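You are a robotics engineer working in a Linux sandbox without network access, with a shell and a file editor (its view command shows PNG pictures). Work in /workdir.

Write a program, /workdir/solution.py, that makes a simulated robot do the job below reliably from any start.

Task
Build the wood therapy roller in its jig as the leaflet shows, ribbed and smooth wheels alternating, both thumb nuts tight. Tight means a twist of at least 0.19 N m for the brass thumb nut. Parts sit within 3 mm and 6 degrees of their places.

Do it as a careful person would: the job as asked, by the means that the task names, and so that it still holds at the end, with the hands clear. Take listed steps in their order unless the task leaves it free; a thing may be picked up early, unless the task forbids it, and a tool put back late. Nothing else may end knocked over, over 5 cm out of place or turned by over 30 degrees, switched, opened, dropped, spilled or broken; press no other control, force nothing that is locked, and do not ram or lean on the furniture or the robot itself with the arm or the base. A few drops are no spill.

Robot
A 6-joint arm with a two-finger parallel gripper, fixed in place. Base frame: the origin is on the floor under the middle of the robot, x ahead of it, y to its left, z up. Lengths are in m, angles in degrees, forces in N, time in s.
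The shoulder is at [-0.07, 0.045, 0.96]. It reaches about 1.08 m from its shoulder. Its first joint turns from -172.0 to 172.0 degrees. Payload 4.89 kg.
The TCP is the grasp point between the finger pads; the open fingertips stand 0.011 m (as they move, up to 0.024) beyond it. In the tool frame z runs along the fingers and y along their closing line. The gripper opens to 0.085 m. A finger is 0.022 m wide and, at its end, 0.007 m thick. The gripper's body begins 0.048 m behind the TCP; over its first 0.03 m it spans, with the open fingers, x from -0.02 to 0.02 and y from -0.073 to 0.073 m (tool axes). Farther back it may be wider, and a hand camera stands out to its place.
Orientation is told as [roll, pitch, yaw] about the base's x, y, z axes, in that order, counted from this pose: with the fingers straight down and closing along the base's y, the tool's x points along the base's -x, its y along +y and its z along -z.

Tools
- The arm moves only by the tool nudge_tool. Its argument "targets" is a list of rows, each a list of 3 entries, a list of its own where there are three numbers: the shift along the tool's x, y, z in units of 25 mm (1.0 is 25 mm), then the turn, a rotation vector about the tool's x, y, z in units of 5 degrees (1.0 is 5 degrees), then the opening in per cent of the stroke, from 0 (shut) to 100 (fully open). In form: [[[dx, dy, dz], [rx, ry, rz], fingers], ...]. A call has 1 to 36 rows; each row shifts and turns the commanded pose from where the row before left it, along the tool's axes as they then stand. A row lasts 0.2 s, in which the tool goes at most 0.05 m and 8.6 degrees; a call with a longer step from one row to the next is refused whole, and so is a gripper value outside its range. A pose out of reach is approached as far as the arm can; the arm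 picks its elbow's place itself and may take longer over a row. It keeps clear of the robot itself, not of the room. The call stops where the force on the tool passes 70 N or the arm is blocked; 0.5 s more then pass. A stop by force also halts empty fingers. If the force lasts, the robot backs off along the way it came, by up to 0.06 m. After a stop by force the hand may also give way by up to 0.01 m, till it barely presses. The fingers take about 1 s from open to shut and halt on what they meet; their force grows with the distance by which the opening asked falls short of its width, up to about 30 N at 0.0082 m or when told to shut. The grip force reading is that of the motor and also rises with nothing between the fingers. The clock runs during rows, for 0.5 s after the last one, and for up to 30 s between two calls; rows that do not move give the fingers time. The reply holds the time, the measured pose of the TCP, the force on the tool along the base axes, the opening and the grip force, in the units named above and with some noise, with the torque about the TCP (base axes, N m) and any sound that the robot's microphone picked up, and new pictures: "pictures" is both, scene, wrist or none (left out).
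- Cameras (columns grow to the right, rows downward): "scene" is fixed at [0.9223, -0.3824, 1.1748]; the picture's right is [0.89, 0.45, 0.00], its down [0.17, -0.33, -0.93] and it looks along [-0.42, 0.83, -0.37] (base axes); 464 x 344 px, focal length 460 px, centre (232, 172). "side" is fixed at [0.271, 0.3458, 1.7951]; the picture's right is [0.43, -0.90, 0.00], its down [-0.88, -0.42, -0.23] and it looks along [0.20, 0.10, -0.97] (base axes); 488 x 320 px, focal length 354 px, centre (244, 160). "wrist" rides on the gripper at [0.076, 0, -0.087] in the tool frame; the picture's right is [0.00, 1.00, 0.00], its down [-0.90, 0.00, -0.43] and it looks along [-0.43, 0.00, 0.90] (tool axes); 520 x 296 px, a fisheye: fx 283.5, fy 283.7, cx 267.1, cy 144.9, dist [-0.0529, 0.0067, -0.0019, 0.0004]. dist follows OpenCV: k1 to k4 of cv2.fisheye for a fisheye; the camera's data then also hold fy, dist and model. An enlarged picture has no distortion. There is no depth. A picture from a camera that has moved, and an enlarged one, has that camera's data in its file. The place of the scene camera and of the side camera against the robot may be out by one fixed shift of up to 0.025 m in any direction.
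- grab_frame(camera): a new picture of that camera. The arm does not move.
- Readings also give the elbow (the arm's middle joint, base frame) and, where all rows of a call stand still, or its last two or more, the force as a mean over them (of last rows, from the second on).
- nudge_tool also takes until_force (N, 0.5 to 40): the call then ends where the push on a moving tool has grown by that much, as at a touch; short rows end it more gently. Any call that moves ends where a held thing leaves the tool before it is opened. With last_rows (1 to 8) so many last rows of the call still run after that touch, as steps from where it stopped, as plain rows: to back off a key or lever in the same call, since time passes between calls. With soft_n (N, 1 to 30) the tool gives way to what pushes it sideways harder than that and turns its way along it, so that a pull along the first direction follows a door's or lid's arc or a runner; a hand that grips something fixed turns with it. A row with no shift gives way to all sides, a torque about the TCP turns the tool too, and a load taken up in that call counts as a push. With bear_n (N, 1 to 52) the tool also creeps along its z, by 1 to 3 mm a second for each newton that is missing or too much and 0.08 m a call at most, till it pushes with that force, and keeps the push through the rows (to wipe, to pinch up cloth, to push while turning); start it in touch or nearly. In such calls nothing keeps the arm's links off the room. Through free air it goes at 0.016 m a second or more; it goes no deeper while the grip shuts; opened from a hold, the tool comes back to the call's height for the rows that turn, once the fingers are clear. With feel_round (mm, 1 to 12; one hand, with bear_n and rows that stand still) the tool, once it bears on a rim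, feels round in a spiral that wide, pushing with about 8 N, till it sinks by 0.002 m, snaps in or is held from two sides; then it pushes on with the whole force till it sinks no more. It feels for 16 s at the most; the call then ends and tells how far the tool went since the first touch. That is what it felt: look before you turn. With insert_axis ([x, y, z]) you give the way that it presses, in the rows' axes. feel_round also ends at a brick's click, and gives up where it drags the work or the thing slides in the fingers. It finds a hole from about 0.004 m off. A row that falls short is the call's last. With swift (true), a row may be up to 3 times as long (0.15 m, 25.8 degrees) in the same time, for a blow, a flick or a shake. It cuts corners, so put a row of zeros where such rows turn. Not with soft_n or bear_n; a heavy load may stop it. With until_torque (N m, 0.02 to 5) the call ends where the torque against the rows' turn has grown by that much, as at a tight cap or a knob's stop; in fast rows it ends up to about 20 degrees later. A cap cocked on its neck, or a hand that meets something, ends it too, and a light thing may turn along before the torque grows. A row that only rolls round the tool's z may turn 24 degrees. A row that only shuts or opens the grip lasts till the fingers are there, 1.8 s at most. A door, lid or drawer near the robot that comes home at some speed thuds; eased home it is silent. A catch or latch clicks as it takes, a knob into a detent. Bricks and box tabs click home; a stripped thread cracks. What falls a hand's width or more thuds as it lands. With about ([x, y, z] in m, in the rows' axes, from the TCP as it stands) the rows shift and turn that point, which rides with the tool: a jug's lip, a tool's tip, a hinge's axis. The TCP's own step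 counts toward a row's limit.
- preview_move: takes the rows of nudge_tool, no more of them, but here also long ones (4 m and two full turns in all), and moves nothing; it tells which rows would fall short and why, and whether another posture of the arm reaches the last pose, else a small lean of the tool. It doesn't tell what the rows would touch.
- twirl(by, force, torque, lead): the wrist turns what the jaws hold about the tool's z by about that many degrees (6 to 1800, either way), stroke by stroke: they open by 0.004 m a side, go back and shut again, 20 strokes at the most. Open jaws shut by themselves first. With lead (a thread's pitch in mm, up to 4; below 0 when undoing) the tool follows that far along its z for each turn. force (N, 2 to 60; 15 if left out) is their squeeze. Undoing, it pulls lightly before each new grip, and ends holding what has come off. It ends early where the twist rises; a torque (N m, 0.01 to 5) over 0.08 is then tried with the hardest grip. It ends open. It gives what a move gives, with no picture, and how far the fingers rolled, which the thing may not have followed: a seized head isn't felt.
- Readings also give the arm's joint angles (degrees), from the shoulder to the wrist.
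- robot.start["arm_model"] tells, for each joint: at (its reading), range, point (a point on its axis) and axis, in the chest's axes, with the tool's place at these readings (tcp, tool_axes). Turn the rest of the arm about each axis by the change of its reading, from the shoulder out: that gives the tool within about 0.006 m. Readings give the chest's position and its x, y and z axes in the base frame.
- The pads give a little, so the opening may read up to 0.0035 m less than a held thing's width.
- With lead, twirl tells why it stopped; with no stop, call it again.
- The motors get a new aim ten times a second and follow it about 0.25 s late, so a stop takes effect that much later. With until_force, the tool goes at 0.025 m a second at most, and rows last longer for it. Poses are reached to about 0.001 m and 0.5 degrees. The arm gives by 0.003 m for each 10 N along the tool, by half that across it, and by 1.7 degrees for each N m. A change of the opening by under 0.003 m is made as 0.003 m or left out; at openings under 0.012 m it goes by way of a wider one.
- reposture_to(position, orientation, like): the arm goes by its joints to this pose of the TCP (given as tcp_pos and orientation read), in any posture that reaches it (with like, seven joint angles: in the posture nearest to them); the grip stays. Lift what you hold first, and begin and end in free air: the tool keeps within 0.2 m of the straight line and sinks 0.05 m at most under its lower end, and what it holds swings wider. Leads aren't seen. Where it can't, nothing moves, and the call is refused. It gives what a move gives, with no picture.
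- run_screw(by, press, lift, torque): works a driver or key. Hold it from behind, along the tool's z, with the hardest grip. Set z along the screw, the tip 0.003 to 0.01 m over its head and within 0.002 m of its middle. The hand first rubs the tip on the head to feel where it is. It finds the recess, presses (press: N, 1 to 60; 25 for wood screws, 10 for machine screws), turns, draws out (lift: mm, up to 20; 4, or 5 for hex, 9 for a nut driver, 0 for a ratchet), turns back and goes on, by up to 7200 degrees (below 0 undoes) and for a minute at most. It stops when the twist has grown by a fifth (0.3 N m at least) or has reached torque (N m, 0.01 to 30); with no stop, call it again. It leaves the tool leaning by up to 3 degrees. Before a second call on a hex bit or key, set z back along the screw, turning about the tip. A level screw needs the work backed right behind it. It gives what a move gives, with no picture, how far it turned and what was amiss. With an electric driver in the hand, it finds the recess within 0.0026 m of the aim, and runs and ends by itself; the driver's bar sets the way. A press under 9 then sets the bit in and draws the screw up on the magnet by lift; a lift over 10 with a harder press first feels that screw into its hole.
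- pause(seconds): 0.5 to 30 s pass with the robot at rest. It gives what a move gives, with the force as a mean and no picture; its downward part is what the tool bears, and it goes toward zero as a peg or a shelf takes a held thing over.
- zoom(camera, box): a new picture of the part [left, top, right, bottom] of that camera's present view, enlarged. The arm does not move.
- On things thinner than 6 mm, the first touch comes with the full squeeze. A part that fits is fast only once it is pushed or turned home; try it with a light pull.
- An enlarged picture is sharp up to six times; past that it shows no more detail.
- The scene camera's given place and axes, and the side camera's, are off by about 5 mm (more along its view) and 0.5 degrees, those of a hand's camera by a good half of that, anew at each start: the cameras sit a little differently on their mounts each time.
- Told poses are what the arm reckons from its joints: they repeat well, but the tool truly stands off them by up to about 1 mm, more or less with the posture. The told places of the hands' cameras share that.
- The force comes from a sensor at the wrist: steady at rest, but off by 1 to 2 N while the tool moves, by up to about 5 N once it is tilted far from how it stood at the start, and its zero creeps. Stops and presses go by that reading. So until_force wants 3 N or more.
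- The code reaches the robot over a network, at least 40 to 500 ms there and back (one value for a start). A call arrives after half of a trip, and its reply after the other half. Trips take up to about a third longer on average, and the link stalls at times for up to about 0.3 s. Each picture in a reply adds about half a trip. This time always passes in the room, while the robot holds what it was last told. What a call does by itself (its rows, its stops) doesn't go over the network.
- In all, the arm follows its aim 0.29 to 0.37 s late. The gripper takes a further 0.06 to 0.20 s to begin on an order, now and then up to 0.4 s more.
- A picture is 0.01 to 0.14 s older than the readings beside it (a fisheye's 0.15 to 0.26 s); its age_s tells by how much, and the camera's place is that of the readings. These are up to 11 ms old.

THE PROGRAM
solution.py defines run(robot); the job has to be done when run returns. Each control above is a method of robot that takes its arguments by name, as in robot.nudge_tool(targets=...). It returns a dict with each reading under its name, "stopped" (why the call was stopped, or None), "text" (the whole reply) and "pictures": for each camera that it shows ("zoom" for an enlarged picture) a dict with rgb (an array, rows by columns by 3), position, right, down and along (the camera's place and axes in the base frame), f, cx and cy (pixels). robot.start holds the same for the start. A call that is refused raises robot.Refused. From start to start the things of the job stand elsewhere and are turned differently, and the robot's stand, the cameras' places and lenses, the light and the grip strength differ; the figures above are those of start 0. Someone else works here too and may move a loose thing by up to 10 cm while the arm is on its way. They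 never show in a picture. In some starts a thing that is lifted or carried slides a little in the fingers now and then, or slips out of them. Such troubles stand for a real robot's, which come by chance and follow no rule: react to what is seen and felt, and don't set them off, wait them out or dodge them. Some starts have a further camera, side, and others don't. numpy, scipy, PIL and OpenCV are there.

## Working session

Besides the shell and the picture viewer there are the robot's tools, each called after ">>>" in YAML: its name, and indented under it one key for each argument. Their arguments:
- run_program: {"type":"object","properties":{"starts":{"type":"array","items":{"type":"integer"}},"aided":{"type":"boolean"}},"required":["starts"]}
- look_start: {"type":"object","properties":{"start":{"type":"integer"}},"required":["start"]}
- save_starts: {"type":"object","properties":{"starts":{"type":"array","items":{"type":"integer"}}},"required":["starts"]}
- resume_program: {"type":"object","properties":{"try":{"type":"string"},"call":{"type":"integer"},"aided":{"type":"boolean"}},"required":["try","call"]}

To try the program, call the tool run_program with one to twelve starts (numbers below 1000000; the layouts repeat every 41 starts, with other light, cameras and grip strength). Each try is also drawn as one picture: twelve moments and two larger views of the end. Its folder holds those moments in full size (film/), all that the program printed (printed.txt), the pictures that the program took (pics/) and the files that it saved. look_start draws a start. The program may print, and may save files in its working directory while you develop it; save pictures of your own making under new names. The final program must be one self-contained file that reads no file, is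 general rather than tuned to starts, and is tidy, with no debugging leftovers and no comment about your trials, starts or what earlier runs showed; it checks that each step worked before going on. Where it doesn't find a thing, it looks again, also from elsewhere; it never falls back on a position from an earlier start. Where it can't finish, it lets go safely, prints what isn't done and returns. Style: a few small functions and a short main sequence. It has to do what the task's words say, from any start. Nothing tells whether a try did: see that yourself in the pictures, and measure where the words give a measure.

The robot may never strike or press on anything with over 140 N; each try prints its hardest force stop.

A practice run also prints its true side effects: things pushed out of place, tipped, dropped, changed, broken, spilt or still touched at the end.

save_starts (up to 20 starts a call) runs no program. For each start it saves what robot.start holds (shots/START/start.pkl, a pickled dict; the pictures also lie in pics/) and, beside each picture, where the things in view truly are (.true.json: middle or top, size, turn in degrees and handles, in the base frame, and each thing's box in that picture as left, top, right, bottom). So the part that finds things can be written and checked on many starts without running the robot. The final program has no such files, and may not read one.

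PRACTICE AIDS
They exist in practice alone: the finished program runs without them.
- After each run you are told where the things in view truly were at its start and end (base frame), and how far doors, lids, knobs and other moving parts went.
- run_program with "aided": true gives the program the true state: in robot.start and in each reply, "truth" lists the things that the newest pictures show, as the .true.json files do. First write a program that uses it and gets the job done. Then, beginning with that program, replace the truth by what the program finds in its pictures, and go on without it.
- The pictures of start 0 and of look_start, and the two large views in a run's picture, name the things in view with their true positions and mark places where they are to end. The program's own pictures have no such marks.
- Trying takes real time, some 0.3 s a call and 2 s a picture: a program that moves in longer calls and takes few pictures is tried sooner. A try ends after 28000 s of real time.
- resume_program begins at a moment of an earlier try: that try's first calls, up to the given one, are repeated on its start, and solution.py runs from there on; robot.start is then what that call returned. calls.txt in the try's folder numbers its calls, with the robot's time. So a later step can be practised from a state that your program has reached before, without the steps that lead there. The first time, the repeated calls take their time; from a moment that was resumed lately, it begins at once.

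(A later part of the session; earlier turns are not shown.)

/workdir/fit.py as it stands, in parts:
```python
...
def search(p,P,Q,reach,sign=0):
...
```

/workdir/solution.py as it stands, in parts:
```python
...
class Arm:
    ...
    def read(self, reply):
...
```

View /workdir/tmp/nuts038.png

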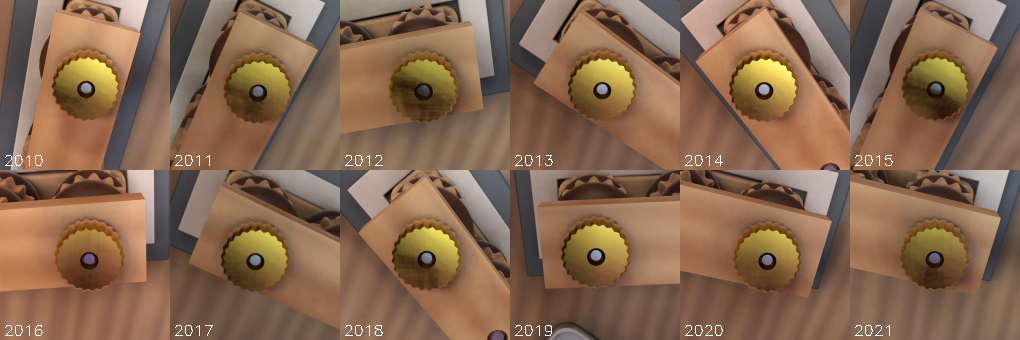

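>>> run_program:
  starts: [2022,2023,2024,2025,2026,2027,2028,2029,2030,2031,2032,2033]

```text
start 2022: the program ran to its end; ended at 1384 s after 657 calls; force stops 0; side effects: none; picture: runs/039_start2022/film.png
truly, at the start (base frame, m): roller jig middle [0.734, 0.468, 0.751], turned -159.0 degrees; roller frame middle [0.872, 0.33, 0.805], turned 32.0 degrees; side bar middle [0.907, 0.275, 0.751], turned 32.0 degrees; ribbed pale wheel middle [0.476, 0.66, 0.754], turned -45.0 degrees; smooth dark wheel middle [0.371, 0.66, 0.754], turned -45.0 degrees; ribbed pale wheel middle [0.537, 0.827, 0.754], turned 126.0 degrees; smooth dark wheel middle [0.528, 0.712, 0.754], turned -45.0 degrees; ribbed pale wheel middle [0.476, 0.555, 0.754], turned -45.0 degrees; smooth dark wheel middle [0.632, 0.725, 0.754], turned 12.0 degrees; ribbed pale wheel middle [0.424, 0.607, 0.754], turned -45.0 degrees; smooth dark wheel middle [0.476, 0.764, 0.754], turned -45.0 degrees; ribbed pale wheel middle [0.581, 0.66, 0.754], turned -45.0 degrees; smooth dark wheel middle [0.424, 0.712, 0.754], turned -45.0 degrees; ribbed pale wheel middle [0.581, 0.764, 0.754], turned -45.0 degrees; smooth dark wheel middle [0.528, 0.607, 0.754], turned -45.0 degrees; brass thumb nut middle [0.903, 0.206, 0.751], turned -58.0 degrees
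truly, at the end (base frame, m): roller jig middle [0.734, 0.468, 0.751], turned -159.0 degrees; roller frame middle [0.735, 0.468, 0.816], turned -159.0 degrees; side bar middle [0.735, 0.468, 0.857], turned 20.0 degrees; ribbed pale wheel middle [0.71, 0.459, 0.799], turned -89.0 degrees; smooth dark wheel middle [0.71, 0.459, 0.779], turned -91.0 degrees; ribbed pale wheel middle [0.711, 0.459, 0.839], turned 92.0 degrees; smooth dark wheel middle [0.711, 0.459, 0.819], turned -85.0 degrees; ribbed pale wheel middle [0.759, 0.478, 0.779], turned -109.0 degrees; smooth dark wheel middle [0.662, 0.441, 0.839], turned 55.0 degrees; ribbed pale wheel middle [0.661, 0.441, 0.779], turned -94.0 degrees; smooth dark wheel middle [0.759, 0.477, 0.839], turned -135.0 degrees; ribbed pale wheel middle [0.759, 0.478, 0.819], turned -6.0 degrees; smooth dark wheel middle [0.662, 0.441, 0.799], turned -13.0 degrees; ribbed pale wheel middle [0.662, 0.441, 0.819], turned -42.0 degrees; smooth dark wheel middle [0.758, 0.477, 0.799], turned 13.0 degrees; brass thumb nut middle [0.807, 0.496, 0.872], turned -56.0 degrees
Trouble with the frame in the jig: it slipped out of the fingers.
Trouble with wheel 1 on rod 2: the smooth wheel has been moved.

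start 2023: the program ran to its end; ended at 1213 s after 425 calls; force stops 0; side effects: none; picture: runs/039_start2023/film.png
truly, at the start (base frame, m): roller jig middle [0.604, 0.45, 0.751], turned 130.0 degrees; roller frame middle [0.751, 0.252, 0.805], turned 48.0 degrees; side bar middle [0.8, 0.208, 0.751], turned 48.0 degrees; ribbed pale wheel middle [0.37, 0.624, 0.754], turned -45.0 degrees; smooth dark wheel middle [0.265, 0.624, 0.754], turned -45.0 degrees; ribbed pale wheel middle [0.438, 0.779, 0.754], turned 35.0 degrees; smooth dark wheel middle [0.422, 0.677, 0.754], turned -45.0 degrees; ribbed pale wheel middle [0.37, 0.52, 0.754], turned -45.0 degrees; smooth dark wheel middle [0.564, 0.774, 0.75], turned 109.0 degrees; ribbed pale wheel middle [0.317, 0.572, 0.754], turned -45.0 degrees; smooth dark wheel middle [0.369, 0.751, 0.754], turned -143.0 degrees; ribbed pale wheel middle [0.521, 0.694, 0.754], turned 38.0 degrees; smooth dark wheel middle [0.33, 0.697, 0.754], turned 127.0 degrees; ribbed pale wheel middle [0.474, 0.729, 0.754], turned -45.0 degrees; smooth dark wheel middle [0.422, 0.572, 0.754], turned -45.0 degrees; brass thumb nut middle [0.815, 0.141, 0.751], turned -42.0 degrees
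truly, at the end (base frame, m): roller jig middle [0.604, 0.45, 0.751], turned 130.0 degrees; roller frame middle [0.604, 0.449, 0.816], turned 129.0 degrees; side bar middle [0.605, 0.449, 0.857], turned -51.0 degrees; ribbed pale wheel middle [0.588, 0.47, 0.799], turned 21.0 degrees; smooth dark wheel middle [0.588, 0.469, 0.779], turned 88.0 degrees; ribbed pale wheel middle [0.588, 0.469, 0.839], turned 109.0 degrees; smooth dark wheel middle [0.588, 0.47, 0.819], turned 21.0 degrees; ribbed pale wheel middle [0.621, 0.429, 0.779], turned -171.0 degrees; smooth dark wheel middle [0.555, 0.51, 0.839], turned -159.0 degrees; ribbed pale wheel middle [0.555, 0.51, 0.779], turned 13.0 degrees; smooth dark wheel middle [0.621, 0.429, 0.839], turned 21.0 degrees; ribbed pale wheel middle [0.621, 0.429, 0.819], turned -28.0 degrees; smooth dark wheel middle [0.555, 0.51, 0.799], turned 148.0 degrees; ribbed pale wheel middle [0.555, 0.51, 0.819], turned 3.0 degrees; smooth dark wheel middle [0.621, 0.429, 0.799], turned 128.0 degrees; brass thumb nut middle [0.654, 0.389, 0.872], turned -125.0 degrees
Trouble with wheel 1 on rod 3: the ribbed wheel has been moved.

start 2024: the program ran to its end; ended at 986 s after 385 calls; force stops 0; side effects: none; picture: runs/039_start2024/film.png
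truly, at the start (base frame, m): roller jig middle [0.709, 0.399, 0.751], turned 78.0 degrees; roller frame middle [0.846, 0.191, 0.805], turned 45.0 degrees; side bar middle [0.893, 0.145, 0.751], turned 45.0 degrees; ribbed pale wheel middle [0.516, 0.572, 0.754], turned -45.0 degrees; smooth dark wheel middle [0.411, 0.572, 0.754], turned -45.0 degrees; ribbed pale wheel middle [0.568, 0.729, 0.754], turned -45.0 degrees; smooth dark wheel middle [0.568, 0.624, 0.754], turned -45.0 degrees; ribbed pale wheel middle [0.516, 0.467, 0.754], turned -45.0 degrees; smooth dark wheel middle [0.673, 0.624, 0.754], turned -45.0 degrees; ribbed pale wheel middle [0.477, 0.523, 0.754], turned -112.0 degrees; smooth dark wheel middle [0.516, 0.676, 0.754], turned -45.0 degrees; ribbed pale wheel middle [0.62, 0.572, 0.754], turned -45.0 degrees; smooth dark wheel middle [0.463, 0.624, 0.754], turned -45.0 degrees; ribbed pale wheel middle [0.62, 0.676, 0.754], turned -45.0 degrees; smooth dark wheel middle [0.568, 0.519, 0.754], turned -45.0 degrees; brass thumb nut middle [0.905, 0.077, 0.751], turned -45.0 degrees
truly, at the end (base frame, m): roller jig middle [0.709, 0.399, 0.751], turned 78.0 degrees; roller frame middle [0.709, 0.4, 0.816], turned 78.0 degrees; side bar middle [0.709, 0.4, 0.857], turned 78.0 degrees; ribbed pale wheel middle [0.714, 0.425, 0.799], turned -22.0 degrees; smooth dark wheel middle [0.714, 0.425, 0.779], turned 25.0 degrees; ribbed pale wheel middle [0.714, 0.426, 0.839], turned 28.0 degrees; smooth dark wheel middle [0.714, 0.426, 0.819], turned -19.0 degrees; ribbed pale wheel middle [0.703, 0.375, 0.779], turned -58.0 degrees; smooth dark wheel middle [0.725, 0.476, 0.839], turned 28.0 degrees; ribbed pale wheel middle [0.725, 0.476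, 0.779], turned -78.0 degrees; smooth dark wheel middle [0.703, 0.375, 0.839], turned 42.0 degrees; ribbed pale wheel middle [0.703, 0.375, 0.819], turned 46.0 degrees; smooth dark wheel middle [0.725, 0.476, 0.799], turned 46.0 degrees; ribbed pale wheel middle [0.725, 0.476, 0.819], turned -22.0 degrees; smooth dark wheel middle [0.703, 0.374, 0.799], turned 57.0 degrees; brass thumb nut middle [0.692, 0.323, 0.872], turned 2.0 degrees

start 2025: the program ran to its end; ended at 1144 s after 466 calls; force stops 0; side effects: none; picture: runs/039_start2025/film.png
truly, at the start (base frame, m): roller jig middle [0.683, 0.393, 0.751], turned -140.0 degrees; roller frame middle [0.857, 0.278, 0.805], turned 20.0 degrees; side bar middle [0.879, 0.217, 0.751], turned 20.0 degrees; ribbed pale wheel middle [0.476, 0.589, 0.754], turned -45.0 degrees; smooth dark wheel middle [0.371, 0.589, 0.754], turned -45.0 degrees; ribbed pale wheel middle [0.536, 0.758, 0.754], turned 164.0 degrees; smooth dark wheel middle [0.528, 0.641, 0.754], turned -45.0 degrees; ribbed pale wheel middle [0.476, 0.484, 0.754], turned -45.0 degrees; smooth dark wheel middle [0.643, 0.557, 0.75], turned 88.0 degrees; ribbed pale wheel middle [0.424, 0.537, 0.754], turned -45.0 degrees; smooth dark wheel middle [0.472, 0.704, 0.754], turned 86.0 degrees; ribbed pale wheel middle [0.581, 0.589, 0.754], turned -45.0 degrees; smooth dark wheel middle [0.424, 0.641, 0.754], turned -45.0 degrees; ribbed pale wheel middle [0.653, 0.762, 0.75], turned 164.0 degrees; smooth dark wheel middle [0.538, 0.521, 0.754], turned 55.0 degrees; brass thumb nut middle [0.86, 0.151, 0.751], turned -70.0 degrees
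truly, at the end (base frame, m): roller jig middle [0.683, 0.393, 0.751], turned -140.0 degrees; roller frame middle [0.684, 0.394, 0.816], turned 40.0 degrees; side bar middle [0.684, 0.394, 0.857], turned 40.0 degrees; ribbed pale wheel middle [0.703, 0.41, 0.799], turned -65.0 degrees; smooth dark wheel middle [0.704, 0.411, 0.779], turned 4.0 degrees; ribbed pale wheel middle [0.744, 0.444, 0.819], turned 166.0 degrees; smooth dark wheel middle [0.703, 0.41, 0.819], turned -60.0 degrees; ribbed pale wheel middle [0.663, 0.377, 0.779], turned -15.0 degrees; smooth dark wheel middle [0.664, 0.377, 0.839], turned -175.0 degrees; ribbed pale wheel middle [0.744, 0.444, 0.779], turned -75.0 degrees; smooth dark wheel middle [0.744, 0.444, 0.839], turned -16.0 degrees; ribbed pale wheel middle [0.664, 0.378, 0.819], turned 3.0 degrees; smooth dark wheel middle [0.744, 0.444, 0.799], turned 4.0 degrees; ribbed pale wheel middle [0.703, 0.41, 0.839], turned 148.0 degrees; smooth dark wheel middle [0.664, 0.378, 0.799], turned -40.0 degrees; brass thumb nut middle [0.744, 0.443, 0.871], turned 107.0 degrees
Trouble with the first thumb nut: it slipped out of the fingers.

start 2026: the program ran to its end; ended at 1086 s after 449 calls; force stops 0; side effects: none; picture: runs/039_start2026/film.png
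truly, at the start (base frame, m): roller jig middle [0.683, 0.381, 0.751], turned -135.0 degrees; roller frame middle [0.85, 0.191, 0.805], turned 50.0 degrees; side bar middle [0.9, 0.149, 0.751], turned 50.0 degrees; ribbed pale wheel middle [0.526, 0.554, 0.754], turned -45.0 degrees; smooth dark wheel middle [0.414, 0.561, 0.754], turned -43.0 degrees; ribbed pale wheel middle [0.573, 0.733, 0.754], turned 137.0 degrees; smooth dark wheel middle [0.689, 0.697, 0.75], turned 38.0 degrees; ribbed pale wheel middle [0.522, 0.46, 0.754], turned -43.0 degrees; smooth dark wheel middle [0.674, 0.623, 0.754], turned -43.0 degrees; ribbed pale wheel middle [0.468, 0.511, 0.754], turned -43.0 degrees; smooth dark wheel middle [0.521, 0.691, 0.754], turned 52.0 degrees; ribbed pale wheel middle [0.569, 0.619, 0.754], turned 56.0 degrees; smooth dark wheel middle [0.464, 0.615, 0.754], turned -43.0 degrees; ribbed pale wheel middle [0.619, 0.673, 0.754], turned -43.0 degrees; smooth dark wheel middle [0.574, 0.498, 0.754], turned -123.0 degrees; brass thumb nut middle [0.917, 0.082, 0.751], turned -40.0 degrees
truly, at the end (base frame, m): roller jig middle [0.683, 0.381, 0.751], turned -135.0 degrees; roller frame middle [0.682, 0.381, 0.816], turned 45.0 degrees; side bar middle [0.683, 0.381, 0.857], turned 45.0 degrees; ribbed pale wheel middle [0.701, 0.4, 0.799], turned -52.0 degrees; smooth dark wheel middle [0.701, 0.4, 0.779], turned -3.0 degrees; ribbed pale wheel middle [0.701, 0.4, 0.839], turned 128.0 degrees; smooth dark wheel middle [0.737, 0.436, 0.839], turned 45.0 degrees; ribbed pale wheel middle [0.664, 0.363, 0.779], turned -82.0 degrees; smooth dark wheel middle [0.664, 0.363, 0.839], turned -3.0 degrees; ribbed pale wheel middle [0.737, 0.436, 0.779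], turned -53.0 degrees; smooth dark wheel middle [0.7, 0.4, 0.819], turned 119.0 degrees; ribbed pale wheel middle [0.664, 0.363, 0.819], turned 49.0 degrees; smooth dark wheel middle [0.738, 0.436, 0.799], turned -64.0 degrees; ribbed pale wheel middle [0.738, 0.436, 0.819], turned -49.0 degrees; smooth dark wheel middle [0.663, 0.363, 0.799], turned -41.0 degrees; brass thumb nut middle [0.627, 0.327, 0.872], turned -38.0 degrees
Trouble with wheel 2 on rod 3: the smooth wheel has been moved.

start 2027: the program ran to its end; ended at 1237 s after 557 calls; force stops 0; side effects: none; picture: runs/039_start2027/film.png
truly, at the start (base frame, m): roller jig middle [0.704, 0.436, 0.751], turned 50.0 degrees; roller frame middle [0.882, 0.247, 0.805], turned 56.0 degrees; side bar middle [0.936, 0.211, 0.751], turned 56.0 degrees; ribbed pale wheel middle [0.511, 0.624, 0.754], turned -45.0 degrees; smooth dark wheel middle [0.407, 0.624, 0.754], turned -45.0 degrees; ribbed pale wheel middle [0.564, 0.781, 0.754], turned -45.0 degrees; smooth dark wheel middle [0.564, 0.677, 0.754], turned -45.0 degrees; ribbed pale wheel middle [0.511, 0.52, 0.754], turned -45.0 degrees; smooth dark wheel middle [0.668, 0.677, 0.754], turned -45.0 degrees; ribbed pale wheel middle [0.459, 0.572, 0.754], turned -45.0 degrees; smooth dark wheel middle [0.511, 0.729, 0.754], turned -45.0 degrees; ribbed pale wheel middle [0.616, 0.624, 0.754], turned -45.0 degrees; smooth dark wheel middle [0.459, 0.677, 0.754], turned -45.0 degrees; ribbed pale wheel middle [0.629, 0.737, 0.754], turned 12.0 degrees; smooth dark wheel middle [0.564, 0.572, 0.754], turned -45.0 degrees; brass thumb nut middle [0.96, 0.147, 0.751], turned -34.0 degrees
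truly, at the end (base frame, m): roller jig middle [0.704, 0.436, 0.751], turned 50.0 degrees; roller frame middle [0.704, 0.436, 0.816], turned 50.0 degrees; side bar middle [0.704, 0.437, 0.857], turned 50.0 degrees; ribbed pale wheel middle [0.72, 0.456, 0.799], turned -54.0 degrees; smooth dark wheel middle [0.721, 0.456, 0.779], turned 10.0 degrees; ribbed pale wheel middle [0.754, 0.496, 0.819], turned -72.0 degrees; smooth dark wheel middle [0.72, 0.456, 0.819], turned -50.0 degrees; ribbed pale wheel middle [0.687, 0.416, 0.779], turned -73.0 degrees; smooth dark wheel middle [0.754, 0.496, 0.839], turned -14.0 degrees; ribbed pale wheel middle [0.754, 0.495, 0.779], turned -62.0 degrees; smooth dark wheel middle [0.687, 0.417, 0.839], turned -57.0 degrees; ribbed pale wheel middle [0.687, 0.416, 0.819], turned 14.0 degrees; smooth dark wheel middle [0.754, 0.496, 0.799], turned 13.0 degrees; ribbed pale wheel middle [0.72, 0.456, 0.839], turned 13.0 degrees; smooth dark wheel middle [0.687, 0.416, 0.799], turned 23.0 degrees; brass thumb nut middle [0.653, 0.377, 0.872], turned -31.0 degrees
Trouble with wheel 4 on rod 1: the smooth wheel has been moved.

start 2028: the program ran to its end; ended at 1026 s after 368 calls; force stops 0; side effects: none; picture: runs/039_start2028/film.png
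truly, at the start (base frame, m): roller jig middle [0.586, 0.445, 0.751], turned 33.0 degrees; roller frame middle [0.76, 0.27, 0.805], turned 39.0 degrees; side bar middle [0.801, 0.219, 0.751], turned 39.0 degrees; ribbed pale wheel middle [0.405, 0.648, 0.754], turned 15.0 degrees; smooth dark wheel middle [0.265, 0.624, 0.754], turned -45.0 degrees; ribbed pale wheel middle [0.432, 0.781, 0.754], turned -40.0 degrees; smooth dark wheel middle [0.57, 0.623, 0.75], turned 66.0 degrees; ribbed pale wheel middle [0.37, 0.52, 0.754], turned -45.0 degrees; smooth dark wheel middle [0.527, 0.677, 0.754], turned -45.0 degrees; ribbed pale wheel middle [0.317, 0.572, 0.754], turned -45.0 degrees; smooth dark wheel middle [0.37, 0.729, 0.754], turned -45.0 degrees; ribbed pale wheel middle [0.474, 0.624, 0.754], turned -45.0 degrees; smooth dark wheel middle [0.317, 0.677, 0.754], turned -45.0 degrees; ribbed pale wheel middle [0.474, 0.729, 0.754], turned -45.0 degrees; smooth dark wheel middle [0.422, 0.572, 0.754], turned -45.0 degrees; brass thumb nut middle [0.805, 0.151, 0.751], turned -51.0 degrees
truly, at the end (base frame, m): roller jig middle [0.586, 0.445, 0.751], turned 33.0 degrees; roller frame middle [0.585, 0.444, 0.816], turned -148.0 degrees; side bar middle [0.585, 0.444, 0.857], turned 32.0 degrees; ribbed pale wheel middle [0.564, 0.43, 0.799], turned -14.0 degrees; smooth dark wheel middle [0.563, 0.431, 0.779], turned -4.0 degrees; ribbed pale wheel middle [0.563, 0.431, 0.839], turned -63.0 degrees; smooth dark wheel middle [0.607, 0.458, 0.839], turned -40.0 degrees; ribbed pale wheel middle [0.607, 0.458, 0.779], turned -92.0 degrees; smooth dark wheel middle [0.519, 0.403, 0.839], turned -18.0 degrees; ribbed pale wheel middle [0.52, 0.403,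 0.779], turned -77.0 degrees; smooth dark wheel middle [0.563, 0.43, 0.819], turned -141.0 degrees; ribbed pale wheel middle [0.607, 0.458, 0.819], turned -1.0 degrees; smooth dark wheel middle [0.519, 0.403, 0.799], turned -145.0 degrees; ribbed pale wheel middle [0.519, 0.403, 0.819], turned -81.0 degrees; smooth dark wheel middle [0.607, 0.458, 0.799], turned 8.0 degrees; brass thumb nut middle [0.652, 0.486, 0.872], turned -44.0 degrees

start 2029: the program ran to its end; ended at 1141 s after 403 calls; force stops 0; side effects: none; picture: runs/039_start2029/film.png
truly, at the start (base frame, m): roller jig middle [0.643, 0.432, 0.751], turned -45.0 degrees; roller frame middle [0.776, 0.244, 0.805], turned 56.0 degrees; side bar middle [0.83, 0.207, 0.751], turned 56.0 degrees; ribbed pale wheel middle [0.288, 0.6, 0.754], turned 114.0 degrees; smooth dark wheel middle [0.398, 0.475, 0.754], turned -64.0 degrees; ribbed pale wheel middle [0.433, 0.749, 0.754], turned -148.0 degrees; smooth dark wheel middle [0.582, 0.767, 0.75], turned 69.0 degrees; ribbed pale wheel middle [0.466, 0.617, 0.754], turned 53.0 degrees; smooth dark wheel middle [0.562, 0.642, 0.754], turned -45.0 degrees; ribbed pale wheel middle [0.393, 0.596, 0.754], turned 55.0 degrees; smooth dark wheel middle [0.383, 0.698, 0.754], turned 18.0 degrees; ribbed pale wheel middle [0.622, 0.61, 0.75], turned 45.0 degrees; smooth dark wheel middle [0.353, 0.641, 0.754], turned -45.0 degrees; ribbed pale wheel middle [0.5, 0.692, 0.754], turned 70.0 degrees; smooth dark wheel middle [0.457, 0.537, 0.754], turned -45.0 degrees; brass thumb nut middle [0.854, 0.143, 0.751], turned -34.0 degrees
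truly, at the end (base frame, m): roller jig middle [0.643, 0.432, 0.751], turned -45.0 degrees; roller frame middle [0.644, 0.431, 0.816], turned 134.0 degrees; side bar middle [0.644, 0.431, 0.857], turned -46.0 degrees; ribbed pale wheel middle [0.662, 0.412, 0.779], turned -83.0 degrees; smooth dark wheel middle [0.625, 0.45, 0.779], turned -158.0 degrees; ribbed pale wheel middle [0.625, 0.45, 0.839], turned 27.0 degrees; smooth dark wheel middle [0.59, 0.487, 0.839], turned -62.0 degrees; ribbed pale wheel middle [0.626, 0.45, 0.799], turned -42.0 degrees; smooth dark wheel middle [0.662, 0.412, 0.839], turned -92.0 degrees; ribbed pale wheel middle [0.589, 0.487, 0.779], turned 30.0 degrees; smooth dark wheel middle [0.625, 0.45, 0.819], turned -153.0 degrees; ribbed pale wheel middle [0.59, 0.487, 0.819], turned -138.0 degrees; smooth dark wheel middle [0.59, 0.487, 0.799], turned 173.0 degrees; ribbed pale wheel middle [0.663, 0.412, 0.819], turned -33.0 degrees; smooth dark wheel middle [0.662, 0.413, 0.799], turned -81.0 degrees; brass thumb nut middle [0.698, 0.375, 0.872], turned -125.0 degrees

start 2030: the program ran to its end; ended at 1282 s after 525 calls; force stops 0; side effects: none; picture: runs/039_start2030/film.png
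truly, at the start (base frame, m): roller jig middle [0.662, 0.502, 0.751], turned -162.0 degrees; roller frame middle [0.825, 0.332, 0.805], turned 41.0 degrees; side bar middle [0.868, 0.283, 0.751], turned 41.0 degrees; ribbed pale wheel middle [0.452, 0.701, 0.754], turned 55.0 degrees; smooth dark wheel middle [0.336, 0.695, 0.754], turned -45.0 degrees; ribbed pale wheel middle [0.493, 0.852, 0.754], turned -45.0 degrees; smooth dark wheel middle [0.493, 0.748, 0.754], turned -45.0 degrees; ribbed pale wheel middle [0.44, 0.591, 0.754], turned -45.0 degrees; smooth dark wheel middle [0.597, 0.748, 0.754], turned -45.0 degrees; ribbed pale wheel middle [0.395, 0.657, 0.754], turned -56.0 degrees; smooth dark wheel middle [0.44, 0.8, 0.754], turned -45.0 degrees; ribbed pale wheel middle [0.594, 0.647, 0.75], turned 12.0 degrees; smooth dark wheel middle [0.388, 0.748, 0.754], turned -45.0 degrees; ribbed pale wheel middle [0.545, 0.8, 0.754], turned -45.0 degrees; smooth dark wheel middle [0.493, 0.643, 0.754], turned -45.0 degrees; brass thumb nut middle [0.875, 0.215, 0.751], turned -49.0 degrees
truly, at the end (base frame, m): roller jig middle [0.662, 0.502, 0.751], turned -162.0 degrees; roller frame middle [0.663, 0.502, 0.816], turned -162.0 degrees; side bar middle [0.664, 0.502, 0.857], turned 18.0 degrees; ribbed pale wheel middle [0.639, 0.494, 0.799], turned 19.0 degrees; smooth dark wheel middle [0.638, 0.493, 0.779], turned -35.0 degrees; ribbed pale wheel middle [0.638, 0.493, 0.839], turned -110.0 degrees; smooth dark wheel middle [0.639, 0.493, 0.819], turned -91.0 degrees; ribbed pale wheel middle [0.688, 0.51, 0.779], turned -102.0 degrees; smooth dark wheel middle [0.589, 0.478, 0.839], turned -102.0 degrees; ribbed pale wheel middle [0.589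, 0.478, 0.779], turned -95.0 degrees; smooth dark wheel middle [0.688, 0.51, 0.839], turned -13.0 degrees; ribbed pale wheel middle [0.688, 0.51, 0.819], turned -111.0 degrees; smooth dark wheel middle [0.589, 0.478, 0.799], turned -18.0 degrees; ribbed pale wheel middle [0.588, 0.478, 0.819], turned -90.0 degrees; smooth dark wheel middle [0.688, 0.51, 0.799], turned -5.0 degrees; brass thumb nut middle [0.737, 0.526, 0.872], turned -63.0 degrees

start 2031: the program ran to its end; ended at 1110 s after 428 calls; force stops 0; side effects: none; picture: runs/039_start2031/film.png
truly, at the start (base frame, m): roller jig middle [0.755, 0.299, 0.751], turned -120.0 degrees; roller frame middle [0.881, 0.201, 0.805], turned 48.0 degrees; side bar middle [0.929, 0.157, 0.751], turned 48.0 degrees; ribbed pale wheel middle [0.476, 0.519, 0.754], turned -45.0 degrees; smooth dark wheel middle [0.371, 0.518, 0.754], turned -45.0 degrees; ribbed pale wheel middle [0.551, 0.643, 0.754], turned -17.0 degrees; smooth dark wheel middle [0.528, 0.571, 0.754], turned -45.0 degrees; ribbed pale wheel middle [0.476, 0.414, 0.754], turned -45.0 degrees; smooth dark wheel middle [0.667, 0.514, 0.75], turned -22.0 degrees; ribbed pale wheel middle [0.423, 0.466, 0.754], turned -45.0 degrees; smooth dark wheel middle [0.476, 0.623, 0.754], turned -45.0 degrees; ribbed pale wheel middle [0.58, 0.519, 0.754], turned -45.0 degrees; smooth dark wheel middle [0.423, 0.571, 0.754], turned -45.0 degrees; ribbed pale wheel middle [0.639, 0.685, 0.75], turned 138.0 degrees; smooth dark wheel middle [0.543, 0.474, 0.754], turned -137.0 degrees; brass thumb nut middle [0.944, 0.09, 0.751], turned -42.0 degrees
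truly, at the end (base frame, m): roller jig middle [0.755, 0.299, 0.751], turned -120.0 degrees; roller frame middle [0.755, 0.299, 0.816], turned 59.0 degrees; side bar middle [0.755, 0.299, 0.857], turned 59.0 degrees; ribbed pale wheel middle [0.768, 0.321, 0.799], turned -39.0 degrees; smooth dark wheel middle [0.768, 0.321, 0.779], turned 6.0 degrees; ribbed pale wheel middle [0.795, 0.367, 0.819], turned -12.0 degrees; smooth dark wheel middle [0.768, 0.322, 0.819], turned -37.0 degrees; ribbed pale wheel middle [0.795, 0.366, 0.779], turned -77.0 degrees; smooth dark wheel middle [0.795, 0.366, 0.839], turned -93.0 degrees; ribbed pale wheel middle [0.741, 0.277, 0.779], turned -46.0 degrees; smooth dark wheel middle [0.742, 0.277, 0.839], turned 24.0 degrees; ribbed pale wheel middle [0.742, 0.277, 0.819], turned 29.0 degrees; smooth dark wheel middle [0.795, 0.366, 0.799], turned 28.0 degrees; ribbed pale wheel middle [0.768, 0.321, 0.839], turned 147.0 degrees; smooth dark wheel middle [0.742, 0.277, 0.799], turned -170.0 degrees; brass thumb nut middle [0.715, 0.232, 0.872], turned -16.0 degrees
Trouble with wheel 1 on rod 1: the ribbed wheel has been moved.

start 2032: the program ran to its end; ended at 1169 s after 393 calls; force stops 0; side effects: none; picture: runs/039_start2032/film.png
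truly, at the start (base frame, m): roller jig middle [0.533, 0.47, 0.751], turned -175.0 degrees; roller frame middle [0.746, 0.327, 0.805], turned 47.0 degrees; side bar middle [0.793, 0.282, 0.751], turned 47.0 degrees; ribbed pale wheel middle [0.331, 0.672, 0.754], turned -45.0 degrees; smooth dark wheel middle [0.227, 0.673, 0.754], turned -45.0 degrees; ribbed pale wheel middle [0.385, 0.829, 0.754], turned -45.0 degrees; smooth dark wheel middle [0.384, 0.724, 0.754], turned -45.0 degrees; ribbed pale wheel middle [0.331, 0.568, 0.754], turned -45.0 degrees; smooth dark wheel middle [0.479, 0.708, 0.754], turned 46.0 degrees; ribbed pale wheel middle [0.279, 0.62, 0.754], turned -45.0 degrees; smooth dark wheel middle [0.332, 0.777, 0.754], turned -45.0 degrees; ribbed pale wheel middle [0.436, 0.672, 0.754], turned -45.0 degrees; smooth dark wheel middle [0.279, 0.725, 0.754], turned -45.0 degrees; ribbed pale wheel middle [0.437, 0.776, 0.754], turned -45.0 degrees; smooth dark wheel middle [0.383, 0.62, 0.754], turned -45.0 degrees; brass thumb nut middle [0.806, 0.215, 0.751], turned -43.0 degrees
truly, at the end (base frame, m): roller jig middle [0.533, 0.47, 0.751], turned -175.0 degrees; roller frame middle [0.533, 0.47, 0.816], turned -176.0 degrees; side bar middle [0.533, 0.47, 0.857], turned 5.0 degrees; ribbed pale wheel middle [0.507, 0.467, 0.799], turned -103.0 degrees; smooth dark wheel middle [0.507, 0.467, 0.779], turned -44.0 degrees; ribbed pale wheel middle [0.507, 0.467, 0.839], turned -38.0 degrees; smooth dark wheel middle [0.507, 0.467, 0.819], turned -103.0 degrees; ribbed pale wheel middle [0.559, 0.471, 0.779], turned -129.0 degrees; smooth dark wheel middle [0.559, 0.471, 0.839], turned 77.0 degrees; ribbed pale wheel middle [0.455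, 0.463, 0.779], turned -104.0 degrees; smooth dark wheel middle [0.456, 0.463, 0.839], turned -177.0 degrees; ribbed pale wheel middle [0.559, 0.471, 0.819], turned -41.0 degrees; smooth dark wheel middle [0.455, 0.463, 0.799], turned -149.0 degrees; ribbed pale wheel middle [0.455, 0.463, 0.819], turned -105.0 degrees; smooth dark wheel middle [0.559, 0.472, 0.799], turned -104.0 degrees; brass thumb nut middle [0.611, 0.475, 0.872], turned -74.0 degrees
Trouble with wheel 2 on rod 1: the smooth wheel has been moved.

start 2033: the program ran to its end; ended at 1200 s after 432 calls; force stops 0; side effects: none; picture: runs/039_start2033/film.png
truly, at the start (base frame, m): roller jig middle [0.559, 0.514, 0.751], turned 137.0 degrees; roller frame middle [0.722, 0.35, 0.805], turned 45.0 degrees; side bar middle [0.768, 0.304, 0.751], turned 45.0 degrees; ribbed pale wheel middle [0.334, 0.66, 0.754], turned -45.0 degrees; smooth dark wheel middle [0.227, 0.681, 0.754], turned -46.0 degrees; ribbed pale wheel middle [0.387, 0.817, 0.754], turned -45.0 degrees; smooth dark wheel middle [0.46, 0.654, 0.754], turned -38.0 degrees; ribbed pale wheel middle [0.341, 0.543, 0.754], turned -127.0 degrees; smooth dark wheel middle [0.393, 0.713, 0.754], turned -76.0 degrees; ribbed pale wheel middle [0.282, 0.607, 0.754], turned -45.0 degrees; smooth dark wheel middle [0.334, 0.764, 0.754], turned -45.0 degrees; ribbed pale wheel middle [0.504, 0.815, 0.75], turned -88.0 degrees; smooth dark wheel middle [0.282, 0.712, 0.754], turned -45.0 degrees; ribbed pale wheel middle [0.439, 0.764, 0.754], turned -45.0 degrees; smooth dark wheel middle [0.387, 0.607, 0.754], turned -45.0 degrees; brass thumb nut middle [0.779, 0.237, 0.751], turned -45.0 degrees
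truly, at the end (base frame, m): roller jig middle [0.559, 0.514, 0.751], turned 137.0 degrees; roller frame middle [0.56, 0.514, 0.816], turned 137.0 degrees; side bar middle [0.56, 0.514, 0.857], turned -43.0 degrees; ribbed pale wheel middle [0.54, 0.532, 0.799], turned 29.0 degrees; smooth dark wheel middle [0.578, 0.496, 0.799], turned 128.0 degrees; ribbed pale wheel middle [0.503, 0.567, 0.819], turned 83.0 degrees; smooth dark wheel middle [0.54, 0.532, 0.819], turned 138.0 degrees; ribbed pale wheel middle [0.579, 0.495, 0.779], turned -178.0 degrees; smooth dark wheel middle [0.579, 0.496, 0.839], turned 174.0 degrees; ribbed pale wheel middle [0.503, 0.567, 0.779], turned 23.0 degrees; smooth dark wheel middle [0.503, 0.567, 0.839], turned -41.0 degrees; ribbed pale wheel middle [0.541, 0.532, 0.839], turned -10.0 degrees; smooth dark wheel middle [0.503, 0.567, 0.799], turned -46.0 degrees; ribbed pale wheel middle [0.579, 0.495, 0.819], turned -151.0 degrees; smooth dark wheel middle [0.541, 0.531, 0.779], turned 112.0 degrees; brass thumb nut middle [0.616, 0.46, 0.872], turned -121.0 degrees
Trouble with wheel 1 on rod 1: the ribbed wheel has been moved.
```

```bash
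cd /workdir && md5sum solution.py runs/038_start2010/solution.py runs/039_start2033/solution.py && ls runs/039_start2022 && python - <<'E'
import cv2,glob,numpy as np
ims=[]
for d in sorted(glob.glob('runs/039*')):
    P=[p for p in sorted(glob.glob(d+'/pics/*.png')) if '/000_' not in p]
    C=[l.split() for l in open(d+'/calls.txt')]; C=[l[-1] for l in C if l and l[0].isdigit()]
    k=-1; ends=[]
    for i,c in enumerate(C):
        k+= c in('zoom','grab_frame')
        if c=='twirl' and C[i+1]=='nudge_tool': ends.append(k+2)
    print(d[-4:],'twirls',C.count('twirl'),'nuts',len(ends),'pics',len(P))
    for e in ends:
        if P:
            im=cv2.resize(cv2.imread(P[e]),(150,150),interpolation=cv2.INTER_AREA)
            cv2.putText(im,d[-4:],(3,145),0,0.5,(255,255,255),1); ims.append(im)
if ims: cv2.imwrite('tmp/nuts039.png',np.vstack([np.hstack(ims[i:i+8]) for i in range(0,24,8)]))
E
python - <<'E'
import ast,re
s=open('/workdir/solution.py').read(); t=ast.parse(s)
names=[n.name for n in ast.walk(t) if isinstance(n,(ast.FunctionDef,ast.ClassDef))]+[x.id for n in t.body if isinstance(n,ast.Assign) for g in n.targets for x in ast.walk(g) if isinstance(x,ast.Name)]+[a.asname or a.name for n in t.body if isinstance(n,(ast.Import,ast.ImportFrom)) for a in n.names]
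print('unused:',[n for n in names if len(re.findall(r'\b%s\b'%n,s))<2],'longest line',max(map(len,s.split('\n'))))
print([l.strip() for l in s.split('\n') if re.search(r'open\(|truth|pickle|imwrite|print\(',l)])
E
```

```text
72494cc88a18b5c14a5c5981f2cc76e2  solution.py
72494cc88a18b5c14a5c5981f2cc76e2  runs/038_start2010/solution.py
72494cc88a18b5c14a5c5981f2cc76e2  runs/039_start2033/solution.py
calls.txt
film
film.png
pics
printed.txt
solution.py
2022 twirls 6 nuts 2 pics 179
2023 twirls 7 nuts 2 pics 134
2024 twirls 6 nuts 2 pics 116
2025 twirls 7 nuts 2 pics 142
2026 twirls 6 nuts 2 pics 133
2027 twirls 6 nuts 2 pics 147
2028 twirls 6 nuts 2 pics 116
2029 twirls 6 nuts 2 pics 124
2030 twirls 6 nuts 2 pics 147
2031 twirls 6 nuts 2 pics 132
2032 twirls 6 nuts 2 pics 125
2033 twirls 6 nuts 2 pics 132
unused: ['run'] longest line 120
['print(f"The {kind.name} slipped out over the jig.")', 'print(f"Trouble with {name}: {trouble}.")', 'print(f"Stopped, because {trouble}. Not done: {\', \'.join(step[0] for step in steps)}.")']
```

View /workdir/tmp/nuts039.png

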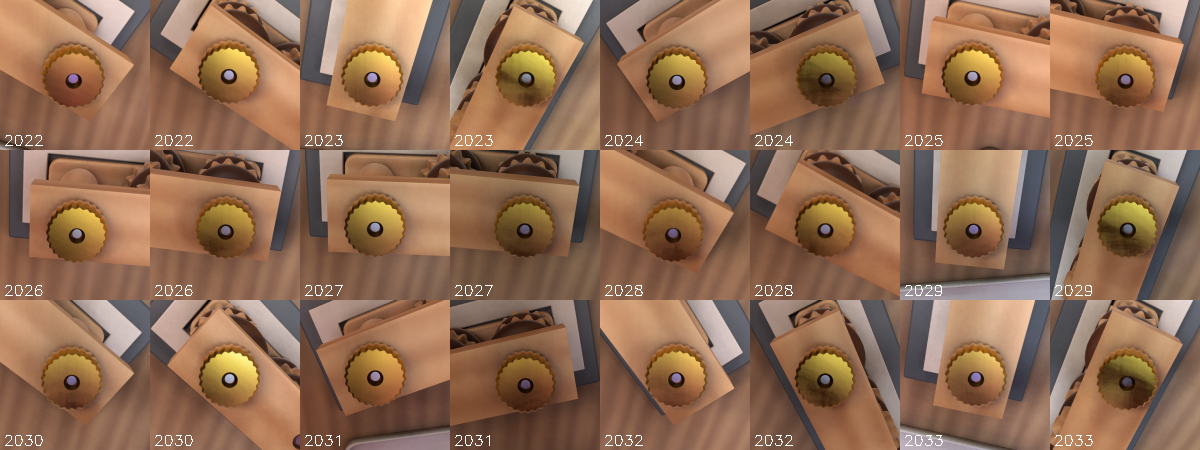

